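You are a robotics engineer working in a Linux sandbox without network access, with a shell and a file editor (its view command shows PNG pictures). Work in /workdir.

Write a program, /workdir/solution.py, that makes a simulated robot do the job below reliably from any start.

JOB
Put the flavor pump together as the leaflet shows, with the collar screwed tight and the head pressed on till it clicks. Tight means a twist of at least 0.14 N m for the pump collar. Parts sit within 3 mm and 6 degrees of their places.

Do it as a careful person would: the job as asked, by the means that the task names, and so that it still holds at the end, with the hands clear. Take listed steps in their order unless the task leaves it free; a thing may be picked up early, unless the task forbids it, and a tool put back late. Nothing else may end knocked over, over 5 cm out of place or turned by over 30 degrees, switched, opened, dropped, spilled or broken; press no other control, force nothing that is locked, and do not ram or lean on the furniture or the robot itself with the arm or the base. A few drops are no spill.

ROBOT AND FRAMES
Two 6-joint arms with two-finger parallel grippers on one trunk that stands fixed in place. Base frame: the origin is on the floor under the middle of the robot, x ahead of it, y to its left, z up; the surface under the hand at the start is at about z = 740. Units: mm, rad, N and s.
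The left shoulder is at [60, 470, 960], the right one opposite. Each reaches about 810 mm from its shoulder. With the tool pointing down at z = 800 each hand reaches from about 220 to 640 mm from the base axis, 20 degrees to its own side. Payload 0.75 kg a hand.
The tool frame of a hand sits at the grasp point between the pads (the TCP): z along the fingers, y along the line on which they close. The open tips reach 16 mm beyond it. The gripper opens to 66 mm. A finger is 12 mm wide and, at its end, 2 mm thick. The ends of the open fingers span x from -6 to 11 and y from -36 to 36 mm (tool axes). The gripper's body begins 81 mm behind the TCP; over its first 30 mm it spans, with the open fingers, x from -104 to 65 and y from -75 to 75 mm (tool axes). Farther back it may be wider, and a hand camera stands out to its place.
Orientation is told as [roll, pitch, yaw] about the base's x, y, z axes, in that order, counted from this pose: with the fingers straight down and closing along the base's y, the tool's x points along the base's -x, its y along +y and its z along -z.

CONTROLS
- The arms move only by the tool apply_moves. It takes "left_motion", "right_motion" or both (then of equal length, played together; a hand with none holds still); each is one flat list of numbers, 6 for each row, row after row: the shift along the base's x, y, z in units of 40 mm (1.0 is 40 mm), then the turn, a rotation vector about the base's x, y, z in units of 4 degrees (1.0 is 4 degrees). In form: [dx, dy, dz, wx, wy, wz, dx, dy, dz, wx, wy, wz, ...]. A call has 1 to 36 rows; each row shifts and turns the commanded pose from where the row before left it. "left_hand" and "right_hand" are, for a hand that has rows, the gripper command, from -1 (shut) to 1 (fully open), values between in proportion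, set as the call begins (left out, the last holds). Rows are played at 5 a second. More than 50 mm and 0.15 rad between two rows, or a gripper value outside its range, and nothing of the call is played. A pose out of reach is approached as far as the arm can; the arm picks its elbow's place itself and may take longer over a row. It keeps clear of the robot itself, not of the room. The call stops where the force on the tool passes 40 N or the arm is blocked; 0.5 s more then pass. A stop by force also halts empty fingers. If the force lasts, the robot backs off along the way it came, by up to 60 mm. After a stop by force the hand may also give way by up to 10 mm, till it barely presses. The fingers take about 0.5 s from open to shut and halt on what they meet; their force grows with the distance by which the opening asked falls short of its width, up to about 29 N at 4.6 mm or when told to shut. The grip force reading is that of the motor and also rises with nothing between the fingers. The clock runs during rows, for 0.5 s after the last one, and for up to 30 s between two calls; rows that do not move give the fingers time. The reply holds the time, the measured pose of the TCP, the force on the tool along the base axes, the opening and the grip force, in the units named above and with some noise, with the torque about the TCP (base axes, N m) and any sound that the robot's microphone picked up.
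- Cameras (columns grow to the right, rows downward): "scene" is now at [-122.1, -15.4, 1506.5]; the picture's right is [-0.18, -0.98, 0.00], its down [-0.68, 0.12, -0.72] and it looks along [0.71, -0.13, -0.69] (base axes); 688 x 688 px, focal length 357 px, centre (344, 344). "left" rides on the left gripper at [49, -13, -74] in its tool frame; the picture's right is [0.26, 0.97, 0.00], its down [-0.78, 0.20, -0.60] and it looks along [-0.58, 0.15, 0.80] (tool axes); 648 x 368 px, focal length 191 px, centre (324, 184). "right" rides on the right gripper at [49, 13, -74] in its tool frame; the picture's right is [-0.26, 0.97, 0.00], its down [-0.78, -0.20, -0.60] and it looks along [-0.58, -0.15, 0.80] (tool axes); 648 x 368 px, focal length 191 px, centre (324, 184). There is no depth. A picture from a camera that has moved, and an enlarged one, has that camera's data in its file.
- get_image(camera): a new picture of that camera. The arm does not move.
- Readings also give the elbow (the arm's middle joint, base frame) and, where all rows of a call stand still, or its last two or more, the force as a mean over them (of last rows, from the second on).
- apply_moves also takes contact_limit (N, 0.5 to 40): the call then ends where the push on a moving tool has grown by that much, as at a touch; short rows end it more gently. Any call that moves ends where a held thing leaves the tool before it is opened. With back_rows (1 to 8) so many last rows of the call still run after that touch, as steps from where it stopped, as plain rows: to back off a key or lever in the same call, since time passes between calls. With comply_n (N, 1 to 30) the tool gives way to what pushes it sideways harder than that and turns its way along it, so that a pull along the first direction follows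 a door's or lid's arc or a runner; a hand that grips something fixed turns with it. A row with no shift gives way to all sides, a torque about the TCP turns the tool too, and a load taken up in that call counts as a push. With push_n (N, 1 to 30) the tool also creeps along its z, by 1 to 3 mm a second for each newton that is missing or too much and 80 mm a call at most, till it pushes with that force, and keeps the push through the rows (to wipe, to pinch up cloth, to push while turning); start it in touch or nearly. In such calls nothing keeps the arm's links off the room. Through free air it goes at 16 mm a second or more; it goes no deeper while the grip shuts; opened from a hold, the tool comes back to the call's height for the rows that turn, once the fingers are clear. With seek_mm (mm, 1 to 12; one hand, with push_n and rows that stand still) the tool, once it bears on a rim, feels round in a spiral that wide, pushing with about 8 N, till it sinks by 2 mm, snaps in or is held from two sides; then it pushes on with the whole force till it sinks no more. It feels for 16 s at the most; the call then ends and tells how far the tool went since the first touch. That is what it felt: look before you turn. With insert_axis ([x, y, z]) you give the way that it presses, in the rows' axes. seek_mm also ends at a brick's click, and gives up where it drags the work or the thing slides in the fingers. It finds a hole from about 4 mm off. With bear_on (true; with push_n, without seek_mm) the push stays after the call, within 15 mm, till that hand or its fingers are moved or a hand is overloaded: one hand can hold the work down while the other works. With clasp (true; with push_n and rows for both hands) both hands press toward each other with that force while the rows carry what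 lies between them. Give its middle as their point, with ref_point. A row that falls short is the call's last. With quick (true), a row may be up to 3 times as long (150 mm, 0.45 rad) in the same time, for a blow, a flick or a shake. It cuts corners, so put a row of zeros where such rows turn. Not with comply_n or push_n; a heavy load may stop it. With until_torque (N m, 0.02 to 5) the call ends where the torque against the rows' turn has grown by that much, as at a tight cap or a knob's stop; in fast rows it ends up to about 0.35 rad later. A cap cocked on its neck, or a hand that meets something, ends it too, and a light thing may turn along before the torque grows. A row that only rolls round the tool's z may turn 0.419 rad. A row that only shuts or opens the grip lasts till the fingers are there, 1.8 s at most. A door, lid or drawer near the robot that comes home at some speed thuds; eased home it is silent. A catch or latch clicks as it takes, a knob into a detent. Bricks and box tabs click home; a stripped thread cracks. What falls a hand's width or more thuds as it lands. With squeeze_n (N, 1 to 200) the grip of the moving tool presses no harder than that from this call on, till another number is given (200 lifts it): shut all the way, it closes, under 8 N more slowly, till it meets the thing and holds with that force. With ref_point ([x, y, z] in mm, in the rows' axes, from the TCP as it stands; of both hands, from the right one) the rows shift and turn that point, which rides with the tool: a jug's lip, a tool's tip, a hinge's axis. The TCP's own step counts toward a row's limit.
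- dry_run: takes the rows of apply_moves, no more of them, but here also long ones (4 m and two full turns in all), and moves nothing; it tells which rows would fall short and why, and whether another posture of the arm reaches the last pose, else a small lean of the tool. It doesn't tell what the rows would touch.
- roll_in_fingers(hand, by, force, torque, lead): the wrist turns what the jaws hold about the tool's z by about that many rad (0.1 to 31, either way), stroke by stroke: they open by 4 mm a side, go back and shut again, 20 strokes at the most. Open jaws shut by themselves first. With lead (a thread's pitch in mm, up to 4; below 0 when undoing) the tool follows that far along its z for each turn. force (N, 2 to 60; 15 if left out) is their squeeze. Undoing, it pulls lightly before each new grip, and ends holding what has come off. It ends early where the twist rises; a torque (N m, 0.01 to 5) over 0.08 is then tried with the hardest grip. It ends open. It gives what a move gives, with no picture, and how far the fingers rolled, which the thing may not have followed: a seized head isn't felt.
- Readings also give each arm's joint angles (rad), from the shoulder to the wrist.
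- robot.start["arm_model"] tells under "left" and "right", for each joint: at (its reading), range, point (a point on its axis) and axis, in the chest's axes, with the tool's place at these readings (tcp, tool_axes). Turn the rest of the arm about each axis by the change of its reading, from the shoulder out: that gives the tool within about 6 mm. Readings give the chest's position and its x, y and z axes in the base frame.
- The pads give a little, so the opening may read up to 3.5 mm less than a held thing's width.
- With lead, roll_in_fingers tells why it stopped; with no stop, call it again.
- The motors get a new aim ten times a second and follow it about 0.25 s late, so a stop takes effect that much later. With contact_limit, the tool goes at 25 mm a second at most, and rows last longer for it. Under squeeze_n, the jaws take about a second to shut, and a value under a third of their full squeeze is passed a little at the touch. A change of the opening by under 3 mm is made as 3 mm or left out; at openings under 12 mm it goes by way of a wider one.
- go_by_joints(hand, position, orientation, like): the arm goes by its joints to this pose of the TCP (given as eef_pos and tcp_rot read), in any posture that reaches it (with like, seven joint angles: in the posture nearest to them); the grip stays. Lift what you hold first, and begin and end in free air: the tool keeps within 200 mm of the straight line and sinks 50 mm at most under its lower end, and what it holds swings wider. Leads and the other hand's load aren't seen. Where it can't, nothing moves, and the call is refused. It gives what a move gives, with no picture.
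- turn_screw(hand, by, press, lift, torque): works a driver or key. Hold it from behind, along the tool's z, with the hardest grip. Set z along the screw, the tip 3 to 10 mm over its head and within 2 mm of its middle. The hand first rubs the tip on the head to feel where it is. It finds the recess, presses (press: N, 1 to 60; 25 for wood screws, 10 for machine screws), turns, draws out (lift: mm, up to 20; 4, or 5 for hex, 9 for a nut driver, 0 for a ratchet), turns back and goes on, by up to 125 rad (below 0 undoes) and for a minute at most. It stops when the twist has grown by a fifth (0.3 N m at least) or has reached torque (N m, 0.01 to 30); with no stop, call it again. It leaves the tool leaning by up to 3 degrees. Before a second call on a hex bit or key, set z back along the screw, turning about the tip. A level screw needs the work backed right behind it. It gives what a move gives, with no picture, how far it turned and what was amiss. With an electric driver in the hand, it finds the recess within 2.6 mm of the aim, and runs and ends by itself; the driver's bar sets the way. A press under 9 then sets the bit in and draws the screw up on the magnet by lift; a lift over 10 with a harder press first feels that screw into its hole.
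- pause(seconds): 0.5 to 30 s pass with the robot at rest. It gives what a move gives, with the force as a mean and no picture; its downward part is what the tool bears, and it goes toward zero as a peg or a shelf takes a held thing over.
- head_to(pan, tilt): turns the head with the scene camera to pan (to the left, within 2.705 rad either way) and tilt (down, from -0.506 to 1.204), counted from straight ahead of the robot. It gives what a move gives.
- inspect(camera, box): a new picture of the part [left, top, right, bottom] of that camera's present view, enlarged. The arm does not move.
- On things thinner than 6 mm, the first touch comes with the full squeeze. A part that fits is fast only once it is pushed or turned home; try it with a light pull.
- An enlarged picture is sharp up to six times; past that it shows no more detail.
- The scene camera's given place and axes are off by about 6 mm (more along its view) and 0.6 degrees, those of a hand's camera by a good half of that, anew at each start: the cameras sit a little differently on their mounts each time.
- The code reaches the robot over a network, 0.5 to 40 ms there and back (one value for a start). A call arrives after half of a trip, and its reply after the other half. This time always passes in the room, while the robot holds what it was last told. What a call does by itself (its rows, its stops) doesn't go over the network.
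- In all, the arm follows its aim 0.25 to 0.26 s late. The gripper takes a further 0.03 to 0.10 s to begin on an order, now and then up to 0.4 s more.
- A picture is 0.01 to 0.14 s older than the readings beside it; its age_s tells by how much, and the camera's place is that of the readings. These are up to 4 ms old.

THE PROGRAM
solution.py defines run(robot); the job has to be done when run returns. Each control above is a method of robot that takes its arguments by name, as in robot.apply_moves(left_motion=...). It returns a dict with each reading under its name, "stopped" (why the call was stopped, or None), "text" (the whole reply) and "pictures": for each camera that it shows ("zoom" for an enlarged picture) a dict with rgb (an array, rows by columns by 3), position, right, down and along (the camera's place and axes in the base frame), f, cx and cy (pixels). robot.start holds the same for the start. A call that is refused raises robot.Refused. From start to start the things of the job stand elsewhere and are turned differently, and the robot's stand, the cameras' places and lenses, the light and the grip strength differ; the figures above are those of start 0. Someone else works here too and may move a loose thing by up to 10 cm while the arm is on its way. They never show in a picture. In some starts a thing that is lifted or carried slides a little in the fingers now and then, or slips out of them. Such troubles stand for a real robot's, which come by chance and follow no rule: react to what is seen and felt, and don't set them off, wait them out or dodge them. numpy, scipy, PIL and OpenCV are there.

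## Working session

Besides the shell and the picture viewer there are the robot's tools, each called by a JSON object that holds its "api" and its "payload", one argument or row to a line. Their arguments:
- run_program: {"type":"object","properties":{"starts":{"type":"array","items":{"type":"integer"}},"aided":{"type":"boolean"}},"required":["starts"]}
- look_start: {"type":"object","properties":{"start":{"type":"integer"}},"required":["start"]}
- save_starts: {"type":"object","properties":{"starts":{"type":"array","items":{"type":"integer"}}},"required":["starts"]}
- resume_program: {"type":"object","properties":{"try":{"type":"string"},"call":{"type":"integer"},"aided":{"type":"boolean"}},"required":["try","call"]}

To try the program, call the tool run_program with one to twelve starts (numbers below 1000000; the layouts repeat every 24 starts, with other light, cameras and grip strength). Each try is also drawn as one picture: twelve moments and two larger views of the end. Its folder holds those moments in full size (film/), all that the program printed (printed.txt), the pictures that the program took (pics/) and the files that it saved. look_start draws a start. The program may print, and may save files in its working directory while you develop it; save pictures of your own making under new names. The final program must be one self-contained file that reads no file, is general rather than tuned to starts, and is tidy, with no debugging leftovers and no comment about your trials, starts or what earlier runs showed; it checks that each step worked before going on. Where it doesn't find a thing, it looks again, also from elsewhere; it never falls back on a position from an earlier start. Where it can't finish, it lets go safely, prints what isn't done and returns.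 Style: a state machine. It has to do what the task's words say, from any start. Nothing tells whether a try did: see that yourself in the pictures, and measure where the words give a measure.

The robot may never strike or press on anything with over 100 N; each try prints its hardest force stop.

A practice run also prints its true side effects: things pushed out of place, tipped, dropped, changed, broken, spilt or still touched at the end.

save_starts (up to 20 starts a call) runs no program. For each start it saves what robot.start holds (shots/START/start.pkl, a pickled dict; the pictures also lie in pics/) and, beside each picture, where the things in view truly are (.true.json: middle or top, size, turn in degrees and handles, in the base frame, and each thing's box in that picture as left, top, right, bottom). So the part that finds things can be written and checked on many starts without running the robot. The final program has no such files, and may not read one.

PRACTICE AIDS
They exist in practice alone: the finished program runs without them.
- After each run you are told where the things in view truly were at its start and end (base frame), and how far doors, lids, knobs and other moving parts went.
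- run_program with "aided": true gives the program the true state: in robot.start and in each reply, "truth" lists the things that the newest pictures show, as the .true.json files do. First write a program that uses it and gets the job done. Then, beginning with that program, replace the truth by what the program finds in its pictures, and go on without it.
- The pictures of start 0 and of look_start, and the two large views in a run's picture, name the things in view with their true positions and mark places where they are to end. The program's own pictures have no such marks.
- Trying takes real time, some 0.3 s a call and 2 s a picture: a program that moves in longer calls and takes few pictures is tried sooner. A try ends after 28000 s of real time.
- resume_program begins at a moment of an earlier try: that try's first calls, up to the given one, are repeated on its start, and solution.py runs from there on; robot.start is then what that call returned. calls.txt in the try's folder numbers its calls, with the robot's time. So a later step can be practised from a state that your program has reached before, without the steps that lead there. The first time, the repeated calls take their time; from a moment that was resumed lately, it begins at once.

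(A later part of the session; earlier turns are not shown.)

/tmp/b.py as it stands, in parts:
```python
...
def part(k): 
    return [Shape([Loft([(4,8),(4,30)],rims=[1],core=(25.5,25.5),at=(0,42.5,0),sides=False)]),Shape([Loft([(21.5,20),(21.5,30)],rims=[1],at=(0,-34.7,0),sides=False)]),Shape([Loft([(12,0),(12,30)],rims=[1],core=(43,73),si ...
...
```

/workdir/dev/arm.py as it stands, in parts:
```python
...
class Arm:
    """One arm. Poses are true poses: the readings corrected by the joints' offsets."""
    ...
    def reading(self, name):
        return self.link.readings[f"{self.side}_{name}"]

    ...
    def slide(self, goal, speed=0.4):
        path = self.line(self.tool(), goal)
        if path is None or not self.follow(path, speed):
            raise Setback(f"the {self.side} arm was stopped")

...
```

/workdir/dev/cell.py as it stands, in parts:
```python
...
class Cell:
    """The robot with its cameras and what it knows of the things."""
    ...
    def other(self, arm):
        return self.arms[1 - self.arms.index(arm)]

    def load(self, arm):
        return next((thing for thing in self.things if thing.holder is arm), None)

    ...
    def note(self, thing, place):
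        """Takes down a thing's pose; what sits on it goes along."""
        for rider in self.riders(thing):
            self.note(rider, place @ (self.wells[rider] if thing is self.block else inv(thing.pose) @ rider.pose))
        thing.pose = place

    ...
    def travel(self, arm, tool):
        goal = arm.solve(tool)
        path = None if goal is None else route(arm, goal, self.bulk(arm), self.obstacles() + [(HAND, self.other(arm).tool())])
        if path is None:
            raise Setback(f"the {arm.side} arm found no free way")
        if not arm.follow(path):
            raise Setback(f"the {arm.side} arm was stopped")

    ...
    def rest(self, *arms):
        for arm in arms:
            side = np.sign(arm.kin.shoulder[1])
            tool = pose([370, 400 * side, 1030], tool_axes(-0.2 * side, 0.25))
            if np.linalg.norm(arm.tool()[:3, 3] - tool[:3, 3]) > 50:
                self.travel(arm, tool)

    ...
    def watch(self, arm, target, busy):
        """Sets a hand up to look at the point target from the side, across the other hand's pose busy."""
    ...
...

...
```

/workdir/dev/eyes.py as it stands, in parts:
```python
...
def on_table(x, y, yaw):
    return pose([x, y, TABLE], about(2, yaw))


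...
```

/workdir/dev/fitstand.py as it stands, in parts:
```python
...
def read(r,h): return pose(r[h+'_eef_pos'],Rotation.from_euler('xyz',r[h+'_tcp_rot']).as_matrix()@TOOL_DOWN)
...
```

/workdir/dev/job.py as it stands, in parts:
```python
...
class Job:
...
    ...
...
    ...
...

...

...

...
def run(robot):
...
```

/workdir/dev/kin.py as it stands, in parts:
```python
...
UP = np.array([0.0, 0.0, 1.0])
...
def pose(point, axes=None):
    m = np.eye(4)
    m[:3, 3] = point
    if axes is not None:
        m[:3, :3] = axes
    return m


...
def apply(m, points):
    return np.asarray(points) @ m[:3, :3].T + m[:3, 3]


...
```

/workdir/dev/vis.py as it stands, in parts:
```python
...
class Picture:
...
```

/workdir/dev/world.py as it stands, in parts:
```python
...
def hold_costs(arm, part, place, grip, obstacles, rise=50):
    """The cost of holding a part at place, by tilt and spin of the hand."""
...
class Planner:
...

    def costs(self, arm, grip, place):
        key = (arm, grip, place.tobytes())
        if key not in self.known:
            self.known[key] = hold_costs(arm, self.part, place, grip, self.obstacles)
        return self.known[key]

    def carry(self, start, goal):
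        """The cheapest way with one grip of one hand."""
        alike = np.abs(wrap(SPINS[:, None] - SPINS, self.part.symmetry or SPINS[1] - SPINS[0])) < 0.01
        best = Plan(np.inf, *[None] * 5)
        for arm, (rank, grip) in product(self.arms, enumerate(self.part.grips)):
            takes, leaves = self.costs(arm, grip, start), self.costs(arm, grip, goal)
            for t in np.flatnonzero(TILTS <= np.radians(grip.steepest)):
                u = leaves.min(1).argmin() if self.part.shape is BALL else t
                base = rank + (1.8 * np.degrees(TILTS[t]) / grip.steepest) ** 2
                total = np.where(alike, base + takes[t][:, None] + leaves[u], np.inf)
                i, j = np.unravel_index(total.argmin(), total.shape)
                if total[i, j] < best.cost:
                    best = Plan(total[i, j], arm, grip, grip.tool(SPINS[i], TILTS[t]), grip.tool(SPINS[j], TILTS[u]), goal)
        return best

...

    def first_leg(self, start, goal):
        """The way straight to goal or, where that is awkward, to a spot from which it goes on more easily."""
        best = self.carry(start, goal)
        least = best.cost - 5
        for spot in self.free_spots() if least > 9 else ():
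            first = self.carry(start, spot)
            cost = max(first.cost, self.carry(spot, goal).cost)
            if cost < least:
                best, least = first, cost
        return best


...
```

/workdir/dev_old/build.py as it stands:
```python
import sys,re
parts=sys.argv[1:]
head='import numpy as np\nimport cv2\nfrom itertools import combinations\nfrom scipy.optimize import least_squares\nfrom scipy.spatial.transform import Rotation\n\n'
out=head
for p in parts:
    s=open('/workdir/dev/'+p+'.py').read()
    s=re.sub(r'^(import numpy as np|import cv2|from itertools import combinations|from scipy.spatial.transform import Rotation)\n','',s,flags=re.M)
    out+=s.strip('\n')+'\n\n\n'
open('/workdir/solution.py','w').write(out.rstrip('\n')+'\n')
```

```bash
            eyes.append((distance / 60 + 6 * across ** 2, eye, tool_axes(heading, 0.6)))
        return self.station(arm, eyes, [(HAND, shifted(busy, UP * up)) for up in (0, 60)])

    def peer(self, arm, target):
        """Sets a hand's camera straight over the point target, to look down a bore."""
        eyes = [(tilt, target + UP * height, tool_axes(heading_to(arm, target) + swing, tilt) @ about(2, roll))
                for height, swing, tilt, roll in product((135, 160), (-0.4, 0, 0.4), (0.45, 0.6, 0.75), (-1.65, 1.65))]
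        return self.station(arm, eyes, [(HAND, self.other(arm).tool())])

    # Looking

    def shoot(self, arm, points, margin=1.15):
        """A picture from a hand, with what the other hand hides masked out."""
        for a in self.arms:
            a.park()
        picture = self.cameras[arm].shoot(points, margin)
        picture.arm, picture.tools = arm, {a: a.tool() for a in self.arms}
        other = self.other(arm)
        frame = inv(picture.pose) @ picture.tools[other]
        if frame[2, 3] > 70:
            Fingers(other.gap()).block(picture, frame, 2.5)
        return picture

    def scene_views(self):
        self.rest(*self.arms)
        return [Overview(self.scene.shoot(np.array(box(WORK_X, np.add(ys, (-70, 70)), (TABLE, TABLE + 60))), 1.0), WORK_X, ys)
                for ys in WORK_YS]

    def hand_views(self):
        """The table once more, from the hands that are free."""
        views = []
        for arm in self.arms:
            side = np.sign(arm.kin.shoulder[1])
            for x, y in ((230, 90), (330, 300), (400, 80)) if self.load(arm) is None else ():
                self.travel(arm, pose([x, y * side, 1060], tool_axes(-0.3 * side, 0.1)))
                views.append(Overview(self.shoot(arm, None), (x + 20, x + 320), (y * side - 180, y * side + 180), 120))
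            self.rest(arm)
        return views

    def find(self, thing, views):
        """Checks that a thing is where it was, and else looks for it all over the table."""
        if thing.pose is not None:
            rating, place = confirm(views, thing, thing.pose)
            RATINGS.append((thing.name, "confirm", rating))
            if rating > 1:
                return True
        attitudes = [spun(yaw) for yaw in thing.turns(np.radians(5))]
        rating, place = pick_out(views, thing, attitudes, self.obstacles(thing, *self.riders(thing)))
        RATINGS.append((thing.name, "search", rating))
        if rating > 1 and thing is self.block:
            place = max((place, place @ spun(np.pi)), key=lambda p: sum(
                confirm(views, part, p @ self.wells[part])[0] for part in self.riders(thing) if part.tint is WHITE))
        if rating > 1:
            SAY("  found", thing.name, rating, place[:3, 3], np.degrees(yaw_of(place))) if thing.pose is not None else None
            self.note(thing, place)
        return rating > 1

    def survey(self, things, needed):
        """Finds where the things stand on the table; those that are needed are also sought from the hands."""
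        views = self.scene_views()
        missing = [thing for thing in things if not self.find(thing, views)]
        missing = [thing for thing in missing if not self.find(thing, views) and thing in needed]
        views = self.hand_views() if missing else []
        for thing in missing:
            if not self.find(thing, views):
                raise Setback(f"the {thing.name} is nowhere to be seen")

    def frames(self, picture, view, things, poses):
        for thing, place in zip(things, poses):
            if thing.holder is None:
                yield view @ place
            elif thing.holder is picture.arm:
                yield inv(self.cameras[picture.arm].mount) @ place
            else:
                yield view @ picture.tools[thing.holder] @ place

    def refine(self, pictures, spreads, lead):
        """Fits things to pictures, in the frame of the arm lead. spreads: each thing's doubt round its pivot.

        Returns for each thing its fitted pose and how well its outline fits each picture.
        """
        things = list(spreads)
        rest = [t for t in self.things if t.pose is not None and t not in things and not t.shape.clear]
        doubts = [[0.25] * 3 + [0.0015] * 3 if p.arm is lead else [1.5] * 3 + [0.005] * 3 for p in pictures]
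        spread = np.concatenate(list(spreads.values()) + doubts)
        fixed = [list(zip([t.shape for t in rest], self.frames(p, inv(p.pose), rest, [t.pose for t in rest]))) for p in pictures]

        def poses(x):
            return [t.pose @ t.pivot @ nudge(x[6 * k:6 * k + 6]) @ inv(t.pivot) for k, t in enumerate(things)]

        def sightings(x):
            found, places = [], poses(x)
            for k, picture in enumerate(pictures, len(things)):
                frames = list(self.frames(picture, inv(picture.pose @ nudge(x[6 * k:6 * k + 6])), things, places))
                for thing, frame in zip(things, frames):
                    screens = [(t.shape, f) for t, f in zip(things, frames) if t is not thing and not t.shape.clear]
                    found.append((picture, thing.shape, frame, screens + fixed[k - len(things)]))
            return found

        results = [fit(sightings, spread, start, (5, 3, 2, 1.3, 1.0)) for start in (catch(sightings, spread), None)]
        x, _, shares = max(results, key=lambda r: np.nan_to_num(r[2]).sum())
        SHOW(things, sightings(x), shares, x)
        return dict(zip(things, zip(poses(x), shares.reshape(len(pictures), len(things)).T)))

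    def study(self, thing, arm, doubt, earlier=()):
        """Takes the pose of a thing at rest from a new picture and earlier ones of the same hand."""
        picture = self.shoot(arm, thing.skin(), 1.2 + 2.5 * doubt / thing.shape.radius)
        thing.pivot = pose(thing.shape.middle, thing.pose[:3, :3].T)
        spread = [doubt, doubt, 2, 0.01, 0.01, 0.06 if thing.symmetry else 1e-6]
        place, shares = self.refine([*earlier, picture], {thing: spread}, arm)[thing]
        if not shares[-1] > thing.likeness:
            raise Setback(f"the {thing.name} isn't where it was")
        axes = about(2, yaw_of(place @ inv(thing.pose))) @ thing.pose[:3, :3]
        self.note(thing, pose(apply(place, thing.shape.middle) - axes @ thing.shape.middle, axes))
        return picture

    def calibrate(self):
        """Finds how the cameras sit and how the joints' readings are off, from views of the stand."""
        views, first, stand = [], self.stand.pose, self.stand.pose
        for arm in self.arms:
            camera, pictures = self.cameras[arm], []
            for swing, tilt, back, height in STAND_VIEWS:
                axes = tool_axes(heading_to(arm, first[:3, 3]) + swing, tilt)
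                tools = [pose([*first[:2, 3] - d * unit(axes[:2, 2]), height], axes) for d in range(back, back + 150, 10)]
                self.travel(arm, next((t for t in tools if strain(arm, arm.solve(t)) < 12), tools[-1]))
                pictures.append(camera.shoot(mask=False))
            self.rest(arm)
            camera.find_mount(pictures)
            for picture in pictures:
                tool, covariance, share = resect(picture, arm.tool(picture.joints), camera.mount, stand)
                RATINGS.append(("stand", "resect", share))
                if share > self.stand.likeness:
                    views.append((arm, picture.joints, inv(stand) @ tool, covariance))
                    stand, misses = find_offsets(self.arms, views, stand)
        picture = self.scene.shoot(self.stand.skin(), 1.3)
        x, _, shares = fit(lambda x: [(picture, STAND, inv(picture.pose) @ first @ nudge(x))], [3, 3, 0.1, 1e-4, 1e-4, 0.02])
        SAY("  calibrated", len(views), misses if views else None, stand[:2, 3] - first[:2, 3], shares, x[:2])
        if len(views) < 7 or misses.max() > 5 or not shares[0] > self.stand.likeness:
            raise Setback("the views of the stand don't agree")
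        self.scene.pose = stand @ inv(first) @ self.scene.pose
        x = fit(lambda x: [(picture, STAND, inv(self.scene.pose @ nudge(x)) @ stand)], [6, 6, 12, 0.008, 0.008, 0.008])[0]
        self.scene.pose, self.stand.pose = self.scene.pose @ nudge(x), stand

    # Handling

    def approach(self, part, arm, local):
        """Brings the open hand over a part, looking on the way. local: the tool's pose in the part's frame."""
        if arm.gap() < 60:
            arm.grip(66)
        tool = part.pose @ local
        over = part.skin()[:, 2].max() + 20 - tool[2, 3]
        back = -unit(tool[:3, 2] * [1, 1, 0])
        self.travel(arm, self.lifted(arm, shifted(tool, UP * (over + 35) + back * 35), 20))
        if part.base is self.block:
            self.study(self.block, arm, 6)
        picture = self.study(part, arm, 2.5 if part.base is self.block else 6)
        self.travel(arm, self.lifted(arm, shifted(part.pose @ local, UP * over + back * 10), 6))
        self.study(part, arm, 2.5, [picture])
        return over

    def pick(self, part, plan):
        arm, grip, point = plan.arm, plan.grip, plan.grip.point
        over = self.approach(part, arm, plan.take)
        tool = part.pose @ plan.take
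        arm.grip(grip.opening)
        arm.settle(shifted(tool, UP * over), point, 1.5, 4)
        arm.slide(shifted(tool, UP * 8))
        arm.settle(shifted(tool, UP * 8), point, 0.7, 3)
        arm.sink(shifted(tool, UP * (-6 if grip.low else 1)), point, steer=20, force=2.5)
        before = arm.miss(tool, point)
        if before[2] < -6:
            raise Setback(f"the fingers didn't get down round the {part.name}")
        gap = arm.grip(0, squeeze_n=grip.squeeze)
        SAY("  gripped", before[:3], gap)
        if not -4.5 < gap - grip.width < 9:
            raise Setback(f"the fingers missed the {part.name}")
        held = inv(arm.tool()) @ tool @ inv(plan.leave)
        held[1, 3] -= apply(held, UP * grip.height)[1]
        part.holder, part.grip, part.base, part.pose = arm, grip, None, held
        arm.slide(self.lifted(arm, shifted(arm.tool(), UP * 40), 10))

    def holds(self, part):
        return part.holder.gap() > part.grip.width - 7

    def in_hand(self, part, wide):
        """The doubt about a held part's pose: it may slide along the pads and turn about their normal."""
        if not self.holds(part):
            raise Setback(f"the {part.name} has slipped out of the fingers")
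        part.pivot = pose(UP * part.grip.height, about(2, np.arctan2(-part.pose[1, 0], part.pose[1, 1])))
        return [3, 0.5, 3, 0.012, 0.08, 0.04] if wide else [1.2, 0.4, 1.2, 0.01, 0.03, 0.02]

    def let_go(self, arm, opening):
        part = self.load(arm)
        if part:
            part.pose, part.holder = part.place(), None
        arm.grip(opening)
        arm.slide(shifted(arm.tool(), UP * 25 - arm.tool()[:3, 2] * 20))

    def suit(self, part, goal):
        """Picks, among a held part's like turns, the one that its arm leaves best at goal; returns the cost."""
        arm = part.holder
        turns = np.arange(0, 2 * np.pi - 1e-6, part.symmetry or np.radians(10))
        costs = [hold_cost(arm, part.grip, goal @ inv(part.pose @ spun(a)), self.obstacles()) for a in turns]
        part.pose = part.pose @ spun(turns[np.argmin(costs)])
        return min(costs)
EOF
cat > job.py <<'EOF'
class State(Enum):
    CALIBRATE = auto()
    SURVEY = auto()
    PICK = auto()
    SET_DOWN = auto()
    INSERT = auto()
    PRESS = auto()
    CHECK = auto()
    SCREW = auto()
    RECOVER = auto()
    FINISH = auto()
    GIVE_UP = auto()
    END = auto()


class Step:
    """One picture of the leaflet: a part goes down over or into the mouth, a spot of the target.

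    tip: the height on the part that meets the mouth first. The part is taken down by depth at most and may be
    let go from enough on. seat: how far below the mouth its foot comes to rest.
    """

    def __init__(self, words, part, target, spot, depth, enough, seat, tip=0.0):
        self.words, self.part, self.target, self.spot = words, part, target, spot
        self.depth, self.enough, self.seat, self.tip = depth, enough, seat, tip


ASIDES = ((0, 0), (0, 0), (1.2, 0), (-1.2, 0), (0, 1.2), (0, -1.2))
THREAD_GRIP = Grip(18, 45, 4)
THREAD_LENGTH, THREAD_PITCH = 7.0, 3.5
TIGHT = 0.17
MOST_SETBACKS, MOST_STATES = 14, 200


class Job:
    """The state machine: each state is a method that returns the next state, or raises a Setback."""

    def __init__(self, robot):
        cell = self.cell = Cell(robot)
        self.steps = [
            Step("jar into the square pocket", cell.jar, cell.stand, (0, 42.5, 30), 25, 12, 22),
            Step("barrel into the jar", cell.barrel, cell.jar, (0, 0, 105), 97, 45, 94),
            Step("ball into the barrel", cell.ball, cell.barrel, (0, 0, 110), 1, -2, 72),
            Step("spring into the barrel", cell.spring, cell.barrel, (0, 0, 110), 16, 7, 58),
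            Step("plunger into the barrel", cell.plunger, cell.barrel, (0, 0, 110), 30, 12, 20),
            Step("collar screwed on", cell.collar, cell.plunger, (0, 0, 74), 55, 40, 84, tip=31),
            Step("dose ring onto the stem", cell.ring, cell.plunger, (0, 0, 74), 52, 15, 50),
            Step("cup into the round pocket", cell.cup, cell.stand, (0, -34.7, 30), 14, 6, 10),
            Step("head pressed on", cell.head, cell.plunger, (0, 0, 74), 20, 2.5, 17.5)]
        self.calibrated = self.tight = False
        self.setbacks = 0
        self.spot = None

    def run(self, state=State.CALIBRATE):
        for count in range(MOST_STATES + 2):
            if state is State.END:
                break
            ENTER(self, state)
            try:
                state = getattr(self, state.name.lower())() if count < MOST_STATES else self.give_up()
            except (Setback, self.cell.link.robot.Refused) as setback:
                print(f"Setback: {setback}")
                self.setbacks += 1
                state = State.RECOVER if self.setbacks <= MOST_SETBACKS else State.GIVE_UP

    @property
    def step(self):
        return self.steps[0]

    def mouth(self, up=0.0):
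        """The upright frame of the step's mouth, turned like the stand."""
        step = self.step
        return pose(apply(step.target.pose, step.spot) + UP * up, about(2, yaw_of(self.cell.stand.pose)))

    def tool_at(self, up, aside=(0, 0)):
        """The tool's pose that holds the part's tip that far above the mouth."""
        return shifted(self.mouth(up - self.step.tip), [*aside, 0]) @ inv(self.step.part.pose)

    def calibrate(self):
        self.cell.survey([self.cell.stand], [self.cell.stand])
        self.cell.calibrate()
        self.calibrated = True
        return State.SURVEY

    def survey(self):
        cell, part = self.cell, self.step.part
        loose = [thing for thing in cell.things if thing.base is None and thing.holder is None]
        cell.survey(loose, [cell.stand, part, part.base])
        if part.holder is not None:
            return State.INSERT
        return State.CHECK if part.base is self.step.target else State.PICK

    def pick(self):
        cell, step = self.cell, self.step
        goal = self.mouth(-step.tip - step.depth)
        plan = Planner(cell.arms, step.part, cell.obstacles(step.part)).first_leg(step.part.pose, goal)
        if plan.arm is None:
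            raise Setback(f"no hand can take the {step.part.name} to its place")
        SAY("  plan", plan.arm.side, plan.cost, np.degrees(np.arccos(-plan.take[2, 2])), "" if plan.goal is goal else plan.goal[:2, 3])
        cell.rest(cell.other(plan.arm))
        cell.pick(step.part, plan)
        self.spot = None if plan.goal is goal else plan.goal
        return State.INSERT if self.spot is None else State.SET_DOWN

    def set_down(self):
        """Stands the held part on the table, to be taken anew."""
        cell, part = self.cell, self.step.part
        arm, spots = part.holder, [self.spot]
        if self.spot is None:
            spots = list(Planner(cell.arms, part, cell.obstacles()).free_spots())
        spot, self.spot = min(spots, key=lambda s: cell.suit(part, s)), None
        if not np.isfinite(cell.suit(part, spot)):
            raise Setback(f"there is no place to put the {part.name} down")
        cell.travel(arm, shifted(spot, UP * 25) @ inv(part.pose))
        place, shares = cell.refine([cell.shoot(arm, part.skin(), 1.3)], {part: cell.in_hand(part, True)}, arm)[part]
        if shares[0] > part.likeness:
            part.pose = place
        arm.settle(shifted(spot, UP * 10) @ inv(part.pose), part.pose[:3, 3], 2, 3)
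        arm.sink(shifted(spot, UP * -8) @ inv(part.pose), part.pose[:3, 3], force=3)
        cell.let_go(arm, part.grip.opening)
        part.pose = on_table(*part.pose[:2, 3], yaw_of(part.pose))
        return State.SURVEY

    def align(self, arms, wide):
        """Finds the held part and the target together, from the given hands."""
        cell, step = self.cell, self.step
        part, target = step.part, step.target
        reach = 32 if wide else 20
        ends = np.vstack([apply(self.mouth(), np.array(box((-reach, reach), (-reach, reach), (-22, 0)))),
                          apply(part.place(), np.array(box((-14, 14), (-14, 14), (0, 20))))])
        target.pivot = pose(step.spot)
        spreads = {part: cell.in_hand(part, wide),
                   target: [4, 4, 2, 0.01, 0.01, 0.04] if wide else [1.2, 1.2, 1.2, 0.01, 0.01, 0.005]}
        found = cell.refine([cell.shoot(arm, ends, 1.1) for arm in arms], spreads, part.holder)
        for thing, (_, shares) in found.items():
            if not np.nan_to_num(shares).max() > thing.likeness:
                raise Setback(f"the {thing.name} isn't where it should be")
        part.pose = found[part][0]
        cell.note(target, found[target][0])

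    def insert(self):
        cell, step = self.cell, self.step
        part, arm = step.part, step.part.holder
        if not np.isfinite(cell.suit(part, self.mouth(-step.tip - step.depth))):
            return State.SET_DOWN
        eyes = [arm]
        if cell.watch(cell.other(arm), self.mouth()[:3, 3], self.tool_at(0)):
            eyes.append(cell.other(arm))
        cell.travel(arm, self.tool_at(step.tip + 25))
        self.align(eyes, wide=True)
        for aside in ASIDES:
            arm.slide(self.tool_at(step.tip + 8))
            arm.settle(self.tool_at(step.tip + 5), apply(part.pose, UP * step.tip), 0.8, 2.0)
            self.align(eyes, wide=False)
            tip = apply(part.pose, UP * step.tip)
            if step.tip:
                arm.slide(self.tool_at(6))
            arm.settle(self.tool_at(4, aside), tip, 0.5, 2.0)
            depth = step.depth - arm.sink(self.tool_at(-step.depth, aside), tip, steer=8)
            SAY("  sunk", depth, arm.miss(self.tool_at(0), tip)[:2], arm.push(), arm.gap())
            if depth > step.enough and cell.holds(part):
                break
            arm.slide(shifted(arm.tool(), UP * (depth + step.tip + 8)))
        else:
            raise Setback(f"the {part.name} doesn't go in")
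        if part is cell.head:
            return State.PRESS
        cell.let_go(arm, min(part.grip.opening + 2, 66))
        part.base = step.target
        return State.CHECK

    def press(self):
        cell, head = self.cell, self.cell.head
        arm = head.holder
        clicked = arm.bear_down(self.tool_at(-self.step.seat - 8), head.pose[:3, 3], 34)
        SAY("  pressed", clicked, arm.miss(self.tool_at(0), head.pose[:3, 3])[:3], arm.push())
        arm.relax()
        cell.let_go(arm, 55)
        head.base = self.step.target
        return State.CHECK

    def check(self):
        """Looks from both hands whether the step's part sits in its place."""
        cell, step = self.cell, self.step
        part, stand = step.part, cell.stand
        loose = part is cell.collar and not self.tight
        part.pose = self.mouth(THREAD_LENGTH * loose - step.seat)
        if part in (cell.ball, cell.spring, cell.barrel):
            cell.rest(cell.arms[0])
            PEER(self)
        if part not in (cell.ball, cell.spring):
            middle = part.skin().mean(0)
            eyes = [arm for arm in cell.arms if cell.watch(arm, middle, cell.other(arm).tool())]
            points = np.vstack([part.skin(), apply(stand.pose, np.array(box((-55, 55), (-20, 85), (30,))))])
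            seat = inv(stand.pose) @ part.pose
            part.pivot, stand.pivot = pose(part.shape.middle), pose([0, 42.5, 30])
            spreads = {part: [2.5, 2.5, 6, 0.03, 0.03, 0.08], stand: [3, 3, 1.5, 0.005, 0.005, 0.04]}
            found = cell.refine([cell.shoot(arm, points) for arm in eyes], spreads, eyes[0])
            off = between(seat, inv(found[stand][0]) @ found[part][0])
            SAY("  seated", off[:3], np.degrees(off[3:]))
            cell.note(stand, upright(found[stand][0]))
            cell.note(part, upright(found[part][0]))
        if loose:
            return State.SCREW
        self.steps.pop(0)
        return State.SURVEY if self.steps else State.FINISH

    def screw(self):
        """Turns the collar by swinging the hand round it, stroke by stroke, till it resists twice running."""
        cell, collar, grip = self.cell, self.cell.collar, THREAD_GRIP
        arm, tilt, (first, last) = plan_swing(cell.arms, collar, grip, cell.obstacles(collar, cell.plunger, cell.barrel))

        def tool(spin, down=0.0):
            return shifted(collar.pose @ grip.tool(spin, tilt), -UP * down)

        def swing(start, end, down, speed):
            path = [arm.solve(tool(spin, down)) for spin in np.linspace(start, end, int(abs(end - start) / 0.05) + 2)[1:]]
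            if any(q is None for q in path) or not arm.follow(path, speed):
                raise Setback("the hand was stopped at the collar")

        cell.rest(cell.other(arm))
        middle = (first + last) / 2
        cell.approach(collar, arm, grip.tool(middle, tilt))
        arm.slide(tool(middle))
        swing(middle, first, 0, 0.7)
        marks = np.linspace(first, last, int((first - last) / 0.26) + 2)
        twists, resisted, turned = [], 0, 0.0
        while resisted < 2:
            if turned > 2 * np.pi * (THREAD_LENGTH / THREAD_PITCH + 2):
                raise Setback("the collar doesn't get tight")
            if len(twists) % 3 == 2:
                cell.study(collar, arm, 1.5)
            arm.settle(tool(first), grip.point, 1.0, 2.5, 8)
            gap = arm.grip(0, squeeze_n=22 if turned < 2 * np.pi * (THREAD_LENGTH / THREAD_PITCH + 1) else 200)
            if abs(gap - grip.width) > 4.5:
                raise Setback("the fingers missed the collar")
            idle, stroke = np.median(twists, axis=0) if twists else np.full(len(marks) - 1, 0.1), []
            for start, end, usual in zip(marks, marks[1:], idle):
                swing(start, end, 2.5, 0.9)
                stroke.append(arm.reading("torque")[2])
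                resisted = resisted + 1 if stroke[-1] - usual > TIGHT else 0
                if resisted == 2:
                    break
            STROKES.append((np.degrees(turned), *stroke, *arm.miss(tool(end), grip.point)[:3], collar.pose[2, 3]))
            arm.grip(58)
            twists.append(stroke)
            turned += first - end
            collar.pose = shifted(collar.pose, -UP * THREAD_PITCH * (first - end) / (2 * np.pi))
            swing(end, first if resisted < 2 else middle, 0, 1.2)
        SAY("  screwed", np.degrees(turned), len(twists), np.array(twists[-2]), np.array(twists[-1]))
        cell.let_go(arm, 66)
        self.tight = True
        return State.CHECK

    def recover(self):
        """Frees the hands and notes a part that is lost."""
        cell = self.cell
        for arm in cell.arms:
            arm.anchor()
            part = cell.load(arm)
            if part and not cell.holds(part):
                part.pose = part.holder = None
            if cell.load(arm) is None and arm.gap() < 60:
                arm.grip(min(arm.gap() + 16, 66))
            if cell.room(arm, arm.tool()) < 15:
                arm.slide(cell.lifted(arm, shifted(arm.tool(), UP * 20), 15))
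        return State.SURVEY if self.calibrated else State.CALIBRATE

    def finish(self):
        self.cell.rest(*self.cell.arms)
        print("The pump is put together.")
        return State.END

    def give_up(self):
        """Puts down what is held, if that can be done, and says what is left."""
        cell = self.cell
        holding = any(cell.load(arm) for arm in cell.arms)
        for action in [self.recover] + [self.set_down] * holding + [lambda arm=arm: cell.rest(arm) for arm in cell.arms]:
            with suppress(Setback, cell.link.robot.Refused):
                action()
        print("Not done: " + "; ".join(step.words for step in self.steps))
        return State.END


def run(robot):
    Job(robot).run()
EOF
cat > build.py <<'EOF'
import sys,re
args=sys.argv[1:];final='--final' in args;args=[a for a in args if a!='--final']
parts='kin vis arm shapes eyes scan world cell job'.split()+args
head=open('/workdir/dev/head.py').read()
out=head.rstrip('\n')+'\n\n'
for p in parts:
    s=open('/workdir/dev/'+p+'.py').read()
    s=re.sub(r'^(import numpy as np|import cv2|from scipy.spatial.transform import Rotation)\n','',s,flags=re.M)
    if final: s=re.sub(r'^ *(SAY\(|SHOW\(|TRACE\.|RATINGS\.|STROKES\.|ENTER\(|PEER\(|DEV\().*\n','',s,flags=re.M)
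    out+=s.strip('\n')+'\n\n\n'
open('/workdir/solution.py','w').write(out.rstrip('\n')+'\n')
EOF
cat > head.py <<'EOF'
"""Puts the flavor pump together."""
from contextlib import suppress
from enum import Enum, auto
from itertools import product

import cv2
import numpy as np
from scipy.optimize import least_squares
from scipy.spatial.transform import Rotation
EOF
cat > xdev.py <<'EOF'
import pickle,time,os,traceback
np.set_printoptions(precision=2,suppress=True,linewidth=160)
LOG=[];TRACE=[];RATINGS=[];STROKES=[];PLAYS=[];NCALL=[0];NSHOW=[0];LINES=[];TRUTH={};JOB=[None];TAG=['']
def SAY(*a):
    LINES.append(' '.join(str(round(float(v),2) if isinstance(v,(float,np.floating)) else v) for v in a))
    open('say.txt','a').write(LINES[-1]+'\n')
_print=print
def print(*a): SAY('!!',*a);_print(*a)
def keep(tag,pic,**kw):
    LOG.append(dict(tag=tag,png=cv2.imencode('.png',pic.rgb)[1],f=pic.f,centre=pic.centre,pose=pic.pose,blocked=np.packbits(pic.blocked),**kw))
def overlay(pic,items,text=''):
    im=(255*(pic.rgb/255.)**0.7).astype(np.uint8);im[pic.blocked>0]=im[pic.blocked>0]*0.8+np.array([0,0,40])
    for k,it in enumerate(items):
        for u in pic.outline(*it)[1]: cv2.circle(im,tuple(int(round(v*8)) for v in u),7,[(0,255,0),(255,0,255),(0,200,255)][k%3],-1,cv2.LINE_AA,3)
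    if pic.size[1]<400: im=im[::-1,::-1].copy()
    cv2.putText(im,text,(4,18),0,0.6,(255,255,0),2,cv2.LINE_AA);return im
def put(im,tag):
    os.makedirs('v',exist_ok=True);cv2.imwrite('v/%03d_%s.jpg'%(NSHOW[0],tag.replace(' ','_')),im[...,::-1]);NSHOW[0]+=1
def SHOW(things,sights,shares,x):
    tag=TAG[0]+' '+things[0].name.split()[-1];pics=[]
    for s in sights:
        if s[0] not in pics: pics.append(s[0])
    for p in pics:
        if hasattr(p,'shown'): continue
        p.shown=1;idx=[i for i,s in enumerate(sights) if s[0] is p]
        keep(tag,p,n=NSHOW[0],frames=[sights[i][2] for i in idx],things=[t.name for t in things],call=NCALL[0])
        put(overlay(p,[sights[i][1:] for i in idx],'%d %s %s'%(NSHOW[0],tag,shares[idx])),tag)
    SAY('   ',NSHOW[0]-1,things[0].name.split()[-1],shares,*np.round(x[:6*len(things)].reshape(-1,6)*[1,1,1,57.3,57.3,57.3],1))
NAMES={'stand':'pump stand','drying block':'drying block','jar':'square pump jar','barrel':'pump barrel','ball':'valve ball','spring':'return spring','plunger':'pump plunger','collar':'pump collar','dose ring':'dose ring','cup':'dosing cup','head':'pump head'}
_call=Link.__call__
def _logged(self,control,**kw):
    NCALL[0]+=1
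    r=_call(self,control,**kw);self.text=r.get('text','')
    for l in self.text.split('\n'):
        if l.startswith('heard'): SAY('  ',l,'call',NCALL[0])
    if r.get('pictures'):
        for t in r.get('truth',[]): TRUTH[t['name']]=dict(t,call=NCALL[0])
    return r
Link.__call__=_logged
_play=Arm.play
def _played(self,aims,**kw):
    ok=_play(self,aims,**kw)
    PLAYS.append(dict(n=NCALL[0],side=self.side,rows=len(aims),aim=self.aim.copy(),q=self.joints(),tool=self.tool(),text=self.link.text,force=self.reading('wrist_force'),torque=self.reading('torque'),gap=self.gap(),t=self.link.readings['clock'],push=self.push(),kw=kw,trace=len(TRACE)))
    return ok
Arm.play=_played
_ov=Overview.__init__
def _kept(self,picture,*a):
    _ov(self,picture,*a);keep('overview',picture,args=a,call=NCALL[0],truth=dict(TRUTH))
Overview.__init__=_kept
def dump(): pickle.dump(dict(log=LOG,trace=TRACE,plays=PLAYS,ratings=RATINGS,strokes=STROKES),open('log.pkl','wb'))
def tell(*things):
    for t in things:
        u=TRUTH.get(NAMES[t.name])
        if u: SAY('   truth',t.name,u['centre'],u['foot_top_z'],u['yaw'],u['tilt'],'@',u['call'])
def ENTER(job,state):
    c=job.cell;ix=lambda l,v:None if v is None else l.index(v)
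    if TAG[0] in('check','screw') and JOB[0] is not None: tell(JOB[0])
    TAG[0]=state.name.lower();JOB[0]=job.step.part if job.steps else None
    SAY(state.name,JOB[0].name if JOB[0] else '','call',NCALL[0],'t',int(c.link.readings['clock']),'cpu',int(time.process_time()))
    s=dict(n=NCALL[0],show=NSHOW[0],state=state.name,readings={k:v for k,v in c.link.readings.items() if k!='pictures'},arms=[{k:getattr(a,k) for k in('offsets','lag','sag','way','aim')} for a in c.arms],mounts=[c.cameras[a].mount for a in c.arms],
           things=[(t.pose,ix(c.arms,t.holder),ix(c.things,t.base),ix(list(t.grips),t.grip)) for t in c.things],scene=c.scene.pose,left=len(job.steps),job={k:v for k,v in job.__dict__.items() if k not in('cell','steps')})
    os.makedirs('ck',exist_ok=True);pickle.dump(s,open('ck/%d.pkl'%NCALL[0],'wb'))
def restore(robot,run,n,live=True):
    s=pickle.load(open(f'/workdir/runs/{run}/ck/{n}.pkl','rb'));first=pickle.load(open(f'/workdir/runs/{run}/start.pkl','rb'))
    robot.start={**first,**s['readings'],**{k:v for k,v in robot.start.items() if k!='pictures'}}
    if live: pickle.dump(first,open('start.pkl','wb'))
    _a=Arm.anchor;Arm.anchor=lambda self:None;job=Job(robot);Arm.anchor=_a;c=job.cell;NCALL[0]=s['n'];NSHOW[0]=s['show']
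    for a,d,m in zip(c.arms,s['arms'],s['mounts']):
        a.__dict__.update(d);c.cameras[a].mount=m
    at=lambda l,i:None if i is None else l[i]
    for t,(p,h,b,g) in zip(c.things,s['things']): t.pose,t.holder,t.base,t.grip=p,at(c.arms,h),at(c.things,b),at(t.grips,g)
    c.scene.pose=s['scene'];job.steps=job.steps[len(job.steps)-s['left']:];job.__dict__.update(s['job'])
    return job,State[s['state']]
def PEER(job):
    c=job.cell;arm=c.arms[1];m=apply(c.barrel.pose,UP*110)
    if c.peer(arm,m):
        p=c.shoot(arm,m+np.array(box((-18,18),(-18,18),(0,))));c.barrel.pivot=pose(UP*110);c.refine([p],{c.barrel:[3,3,1.5,.01,.01,1e-6]},arm)
    else: SAY('  no peer')
RESUME=None
def run(robot):
    try:
        if RESUME: job,state=restore(robot,*RESUME)
        else:
            pickle.dump(dict(robot.start),open('start.pkl','wb'));job,state=Job(robot),State.CALIBRATE
        job.run(state)
    except Exception: SAY(traceback.format_exc());_print(traceback.format_exc()[-300:])
    finally: dump()
EOF
python3 build.py xdev && cd .. && python3 -c "import solution" && wc -l solution.py; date
```

```text
1794 solution.py
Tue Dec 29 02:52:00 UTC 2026
```

```bash
cd /workdir/dev; cat > dbg.py <<'EOF'
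import sys,os,pickle,glob,json,time,re
exec(open('/workdir/dev/head.py').read())
from PIL import Image
np.set_printoptions(precision=2,suppress=True,linewidth=170)
for _m in('kin','vis','arm','shapes','eyes','scan','world','cell','job'): exec(compile(open(f'/workdir/dev/{_m}.py').read(),f'/workdir/dev/{_m}.py','exec'))
TRACE=[];RATINGS=[];STROKES=[]
def SAY(*a): print(*[round(float(v),2) if isinstance(v,(float,np.floating)) else v for v in a])
def SHOW(*a): pass
ENTER=PEER=DEV=SHOW
NAMES={'stand':'pump stand','drying block':'drying block','jar':'square pump jar','barrel':'pump barrel','ball':'valve ball','spring':'return spring','plunger':'pump plunger','collar':'pump collar','dose ring':'dose ring','cup':'dosing cup','head':'pump head'}
def save(im,p='/tmp/m.png'): Image.fromarray(im).save(p)
def topic(e):
    p=Picture(dict(rgb=e['rgb'] if 'rgb' in e else cv2.imdecode(e['png'],1),f=e['f'],cx=e['centre'][0]+.5,cy=e['centre'][1]+.5,position=e['pose'][:3,3],right=e['pose'][:3,0],down=e['pose'][:3,1],along=e['pose'][:3,2]))
    p.blocked=np.unpackbits(e['blocked'])[:p.blocked.size].reshape(p.blocked.shape);return p
EOF
sed -n '/^def draw/,$p' ../dev_old/dbg.py >> dbg.py
cat > mock.py <<'EOF'
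exec(open('/workdir/dev/dbg.py').read())
class R:
    class Refused(Exception): pass
OUT=[];W=dict(q2=9,q4=9,room=99)
def _anchor(s):
    s.way=np.zeros(6)
    if not hasattr(s,'q'): s.q=np.delete(s.reading('joint angles'),2);s.g=66
Arm.anchor=_anchor;Arm.joints=lambda s:s.q.copy();Arm.gap=lambda s:s.g;Arm.park=Arm.relax=lambda s:None
def _follow(s,path,speed=1):
    for q in path:
        if q[2]<W['q2']: W['q2'],W['w2']=q[2],W['state']
        if q[4]<W['q4']: W['q4'],W['w4']=q[4],W['state']
    s.q=path[-1];return True
Arm.follow=_follow
def _settle(s,goal,*a,**k): s.slide(goal);return 0.0
Arm.settle=Arm.sink=Arm.bear_down=_settle;Arm.push=lambda s:0
def _grip(s,gap,**k):
    s.g=gap if gap else (45 if W['state'].startswith('SCREW') else W['job'].step.part.grips[0].width)-2
    s.link.readings[s.side+'_torque']=[0,0,0.5 if W['n']>4 else 0];W['n']+=W['state'].startswith('SCREW');return s.g
Arm.grip=_grip
Cell.shoot=lambda *a:None
Cell.refine=lambda s,pics,spreads,lead:{t:(t.pose,np.ones(len(pics))) for t in spreads}
Cell.survey=lambda s,*a:s.rest(*s.arms);Cell.calibrate=lambda s:None
def SAY(*a):
    if a[0]=='  plan': OUT.append('%s %s%.0f/%.0f%s'%(W['job'].step.part.name.split()[-1][:3],a[1][0].upper(),a[2],a[3],'*' if len(a[4]) else ''))
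    if a[0]=='  swing': OUT.append('sw %s%.0f/%.0f/%.0f'%(a[1][0].upper(),a[2],a[3],a[4][0]-a[4][1]))
def ENTER(job,state): W['state']=state.name+' '+(job.step.part.name if job.steps else '')
def PEER(job):
    if not job.cell.peer(job.cell.arms[1],apply(job.cell.barrel.pose,UP*110)): OUT.append('nopeer')
_w=Cell.watch
def _watch(*a):
    ok=_w(*a)
    if not ok: OUT.append('nowatch')
    return ok
Cell.watch=_watch
_p=print
def print(*a):
    if 'put together' not in a[0]: OUT.append('<%s: %s>'%(W['state'],a[0][:60]))
def mk(k):
    r=R();r.start=pickle.load(open(f'/workdir/shots/{k}/start.pkl','rb'));job=Job(r);c=job.cell;T={}
    for f in glob.glob(f'/workdir/shots/{k}/pics/*.true.json'):
        j=json.load(open(f));j=j if isinstance(j,list) else j['things'];T.update({t['name']:t for t in j})
    for t in c.things[:7]:
        if NAMES[t.name] in T:
            u=T[NAMES[t.name]];c.note(t,on_table(*u['centre'][:2],np.radians(u['yaw']))@pose([0,32.3*(t is c.head),0]))
        else: c.note(t,on_table(*dict(collar=(540,230),cup=(420,130),jar=(620,170),head=(400,-200)).get(t.name,(400,-100)),0));OUT.append('?'+t.name)
    return job
if __name__=='__main__':
  MOST_SETBACKS=1
  for k in [int(a) for a in sys.argv[1:]]:
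    OUT.clear();W.update(q2=9,q4=9,n=0,state='');job=W['job']=mk(k);t0=time.time();job.run()
    _p(k,' | '.join(OUT),'q2 %.2f %s q4 %.2f %s'%(W['q2'],W['w2'],W['q4'],W['w4']),'%.0fs'%(time.time()-t0))
EOF
(python3 mock.py 0 1 2 3 4 5 6 > /tmp/a.txt 2>&1 & python3 mock.py 7 8 9 10 11 12 13 > /tmp/b.txt 2>&1; wait); cat /tmp/a.txt /tmp/b.txt
```

```text
0 jar L6/50 | bar R8/50 | nopeer | bal R7/20 | nopeer | spr R7/55 | nopeer | plu R6/50 | col L7/50 | sw L11/50/40 | rin L8/45 | <INSERT dose ring: Setback: the left arm found no free way> | cup L3/35 | hea R9/50 q2 0.74 INSERT barrel q4 0.31 SCREW collar 7s
1 jar L8/50 | bar R4/35 | bal R6/25 | spr R3/35 | plu R2/35 | col L9/50 | sw R6/35/60 | rin R4/35 | cup L2/35 | hea R4/40 q2 0.61 INSERT collar q4 0.36 INSERT jar 7s
2 jar L13/55 | bar R4/40 | bal R3/10 | spr R3/40 | plu R2/40 | col L0/20* | col R3/35 | <INSERT collar: Setback: the right arm found no free way> | sw R7/40/50 | rin R4/40 | cup R2/30 | hea R4/45 q2 0.83 INSERT jar q4 0.28 INSERT jar 12s
3 jar L13/60 | bar R4/40 | bal R3/10 | spr R3/40 | plu R2/40 | col L0/20* | col R2/35 | <INSERT collar: Setback: the right arm found no free way> | sw R7/40/60 | rin R4/40 | cup L3/35 | hea R4/45 q2 0.90 INSERT jar q4 0.30 INSERT jar 13s
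4 jar L3/40 | bar R5/45 | bal R4/10 | spr R5/45 | plu R4/45 | col L4/45 | sw L8/45/50 | rin R5/45 | cup L3/40 | hea R7/50 q2 0.76 CHECK barrel q4 0.36 SCREW collar 8s
5 jar L8/50 | bar R4/40 | bal R3/10 | spr R4/45 | plu R3/40 | col L10/50 | sw R8/40/50 | rin R5/40 | cup L7/45 | hea R5/45 q2 0.63 INSERT collar q4 0.39 INSERT collar 8s
6 jar L7/55 | bar R4/35 | bal R3/10 | spr R3/40 | plu R3/40 | col L8/50 | sw R7/40/60 | rin R4/40 | cup R1/25 | hea R4/40 q2 0.67 INSERT collar q4 0.36 CHECK cup 9s
7 jar L5/50 | bar R4/40 | bal R4/15 | spr R3/40 | plu R2/40 | col L6/45 | sw R7/40/60 | rin R4/40 | cup R2/30 | hea R5/45 q2 0.70 INSERT collar q4 0.39 INSERT jar 8s
8 jar L7/50 | bar R4/40 | bal R5/20 | spr R4/40 | plu R3/40 | col L8/50 | sw R7/40/60 | rin R5/40 | cup L2/30 | hea R6/50 q2 0.69 INSERT collar q4 0.38 INSERT collar 7s
9 jar R5/45 | <INSERT jar: Setback: the right arm found no free way> | bar R6/45 | nopeer | bal R4/10 | nopeer | spr R6/50 | nopeer | plu R5/50 | col L2/30* | col R6/45 | sw R11/50/60 | rin R7/45 | cup R1/30 | hea R14/55 q2 0.72 INSERT barrel q4 0.28 SCREW collar 12s
10 ?drying block | jar L7/55 | bar R4/35 | bal R4/10 | spr R3/35 | plu R2/35 | col L6/45 | sw R6/35/60 | rin R3/35 | cup L2/30 | hea R4/35 q2 0.76 INSERT collar q4 0.35 INSERT cup 11s
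11 jar L13/60 | bar R7/50 | nopeer | bal R7/25 | nopeer | spr R6/50 | nopeer | plu R6/50 | col L3/35* | col R6/50 | <INSERT collar: Setback: the right arm found no free way> | sw R11/50/50 | rin R8/45 | cup L9/50 | hea R9/50 q2 0.69 INSERT dose ring q4 0.30 SCREW collar 12s
12 jar L9/55 | bar R3/35 | bal R5/20 | spr R2/35 | plu R1/35 | col L13/50 | sw R6/30/60 | rin R2/30 | cup L4/40 | hea R3/35 q2 0.66 INSERT collar q4 0.37 INSERT jar 8s
13 jar L7/50 | bar R4/35 | bal R3/10 | spr R3/40 | plu R2/35 | col L8/50 | sw R6/40/60 | rin R4/35 | cup L3/35 | hea R4/40 q2 0.69 INSERT collar q4 0.36 INSERT cup 9s
```

```bash
cd /workdir/dev; python3 - <<'EOF'
s=open('job.py').read()
s=s.replace('''        eyes = [arm]
        if cell.watch(cell.other(arm), self.mouth()[:3, 3], self.tool_at(0)):
            eyes.append(cell.other(arm))
        cell.travel(arm, self.tool_at(step.tip + 25))
''','''        cell.travel(arm, self.tool_at(step.tip + HOVER))
        eyes = [arm]
        if cell.watch(cell.other(arm), self.mouth()[:3, 3], self.tool_at(0)):
            eyes.append(cell.other(arm))
''')
s=s.replace("ASIDES = (","HOVER = 22\nASIDES = (")
s=s.replace("first_leg(step.part.pose, goal)","first_leg(step.part.pose, goal, step.depth + step.tip + 10)")
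open('job.py','w').write(s)
s=open('world.py').read()
s=s.replace('''    def costs(self, arm, grip, place):''','''    def costs(self, arm, grip, place, rise):''').replace("hold_costs(arm, self.part, place, grip, self.obstacles)","hold_costs(arm, self.part, place, grip, self.obstacles, rise)")
s=s.replace('''    def carry(self, start, goal):
        """The cheapest way with one grip of one hand."""''','''    def carry(self, start, goal, rise=40):
        """The cheapest way with one grip of one hand, which comes down to goal from rise above it."""''')
s=s.replace("self.costs(arm, grip, start), self.costs(arm, grip, goal)","self.costs(arm, grip, start, 50), self.costs(arm, grip, goal, rise)")
s=s.replace("def first_leg(self, start, goal):","def first_leg(self, start, goal, rise):").replace("best = self.carry(start, goal)","best = self.carry(start, goal, rise)").replace("self.carry(spot, goal).cost","self.carry(spot, goal, rise).cost")
open('world.py','w').write(s)
s=open('cell.py').read()
s=s.replace("product((135, 160), (-0.4, 0, 0.4), (0.45, 0.6, 0.75), (-1.65, 1.65))","product((135, 160), (-0.4, 0, 0.4), (0.45, 0.6, 0.75, 0.9), (-2.2, -1.65, 1.65, 2.2))")
open('cell.py','w').write(s)
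EOF
(python3 mock.py 0 1 2 3 4 5 6 > /tmp/a.txt 2>&1 & python3 mock.py 7 8 9 10 11 12 13 > /tmp/b.txt 2>&1; wait); cat /tmp/a.txt /tmp/b.txt | sed -E 's/ \| (bal|spr|plu|cup|bar) [^|]*//g'; python3 build.py xdev
```

```text
0 jar L6/50| bal R7/20| plu R6/50 | col L7/50 | sw L11/50/40 | rin L9/45| hea R8/50 q2 0.63 CHECK barrel q4 0.31 SCREW collar 7s
1 jar L8/50| bal R6/25| plu R2/35 | col L13/50 | sw R6/35/60 | rin R4/35| hea R4/40 q2 0.63 INSERT collar q4 0.36 INSERT jar 7s
2 jar L13/55| bal R3/10| plu R2/40 | col L0/15* | col R3/40 | sw R7/40/50 | rin R4/40| hea R4/40 q2 0.83 INSERT jar q4 0.28 INSERT jar 11s
3 jar L13/60| bal R3/10| plu R2/40 | col L0/20* | col R3/40 | sw R7/40/60 | rin R4/40| hea R4/45 q2 0.90 INSERT jar q4 0.30 INSERT jar 13s
4 jar L3/40| bal R3/10| plu R4/45 | col L5/45 | sw L8/45/50 | rin R5/45| hea R6/50 q2 0.81 INSERT barrel q4 0.36 SCREW collar 7s
5 jar L8/50| bal R3/10| plu R3/40 | col L0/10* | col R3/40 | sw R8/40/50 | rin R5/40| hea R5/45 q2 0.90 INSERT cup q4 0.40 INSERT jar 13s
6 jar L7/50| bal R3/10| plu R2/35 | col L10/50 | sw R7/40/60 | rin R5/40| hea R4/40 q2 0.68 INSERT collar q4 0.36 CHECK cup 8s
7 jar L5/50| bal R4/15| plu R2/40 | col L7/50 | sw R7/40/60 | rin R4/40| hea R4/40 q2 0.74 INSERT collar q4 0.38 INSERT collar 8s
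8 jar L7/50| bal R5/20| plu R3/40 | col L9/50 | sw R7/40/60 | rin R5/40| hea R5/45 q2 0.70 INSERT collar q4 0.38 INSERT collar 7s
9 jar R5/45| bal R4/10| plu R5/50 | col L2/30* | col R7/50 | sw R11/50/60 | rin R7/45| hea R12/50 q2 0.65 INSERT head q4 0.28 SCREW collar 11s
10 ?drying block | jar L7/55| bal R3/10| plu R2/35 | col L6/50 | sw R6/35/60 | rin R3/35| hea R4/35 q2 0.82 INSERT collar q4 0.35 INSERT cup 10s
11 jar L13/60| bal R7/25| plu R6/50 | col L3/35* | col R7/50 | sw R11/50/50 | rin R9/45| hea R8/50 q2 0.73 CHECK barrel q4 0.30 SCREW collar 11s
12 jar L9/55| bal R5/20| plu R1/35 | col L0/15* | col R1/35 | sw R6/30/60 | rin R3/30| hea R3/35 q2 0.92 INSERT jar q4 0.37 INSERT jar 13s
13 jar L7/50| bal R3/10| plu R2/35 | col L11/50 | sw R6/40/60 | rin R4/35| hea R3/40 q2 0.66 INSERT collar q4 0.36 INSERT cup 8s
```

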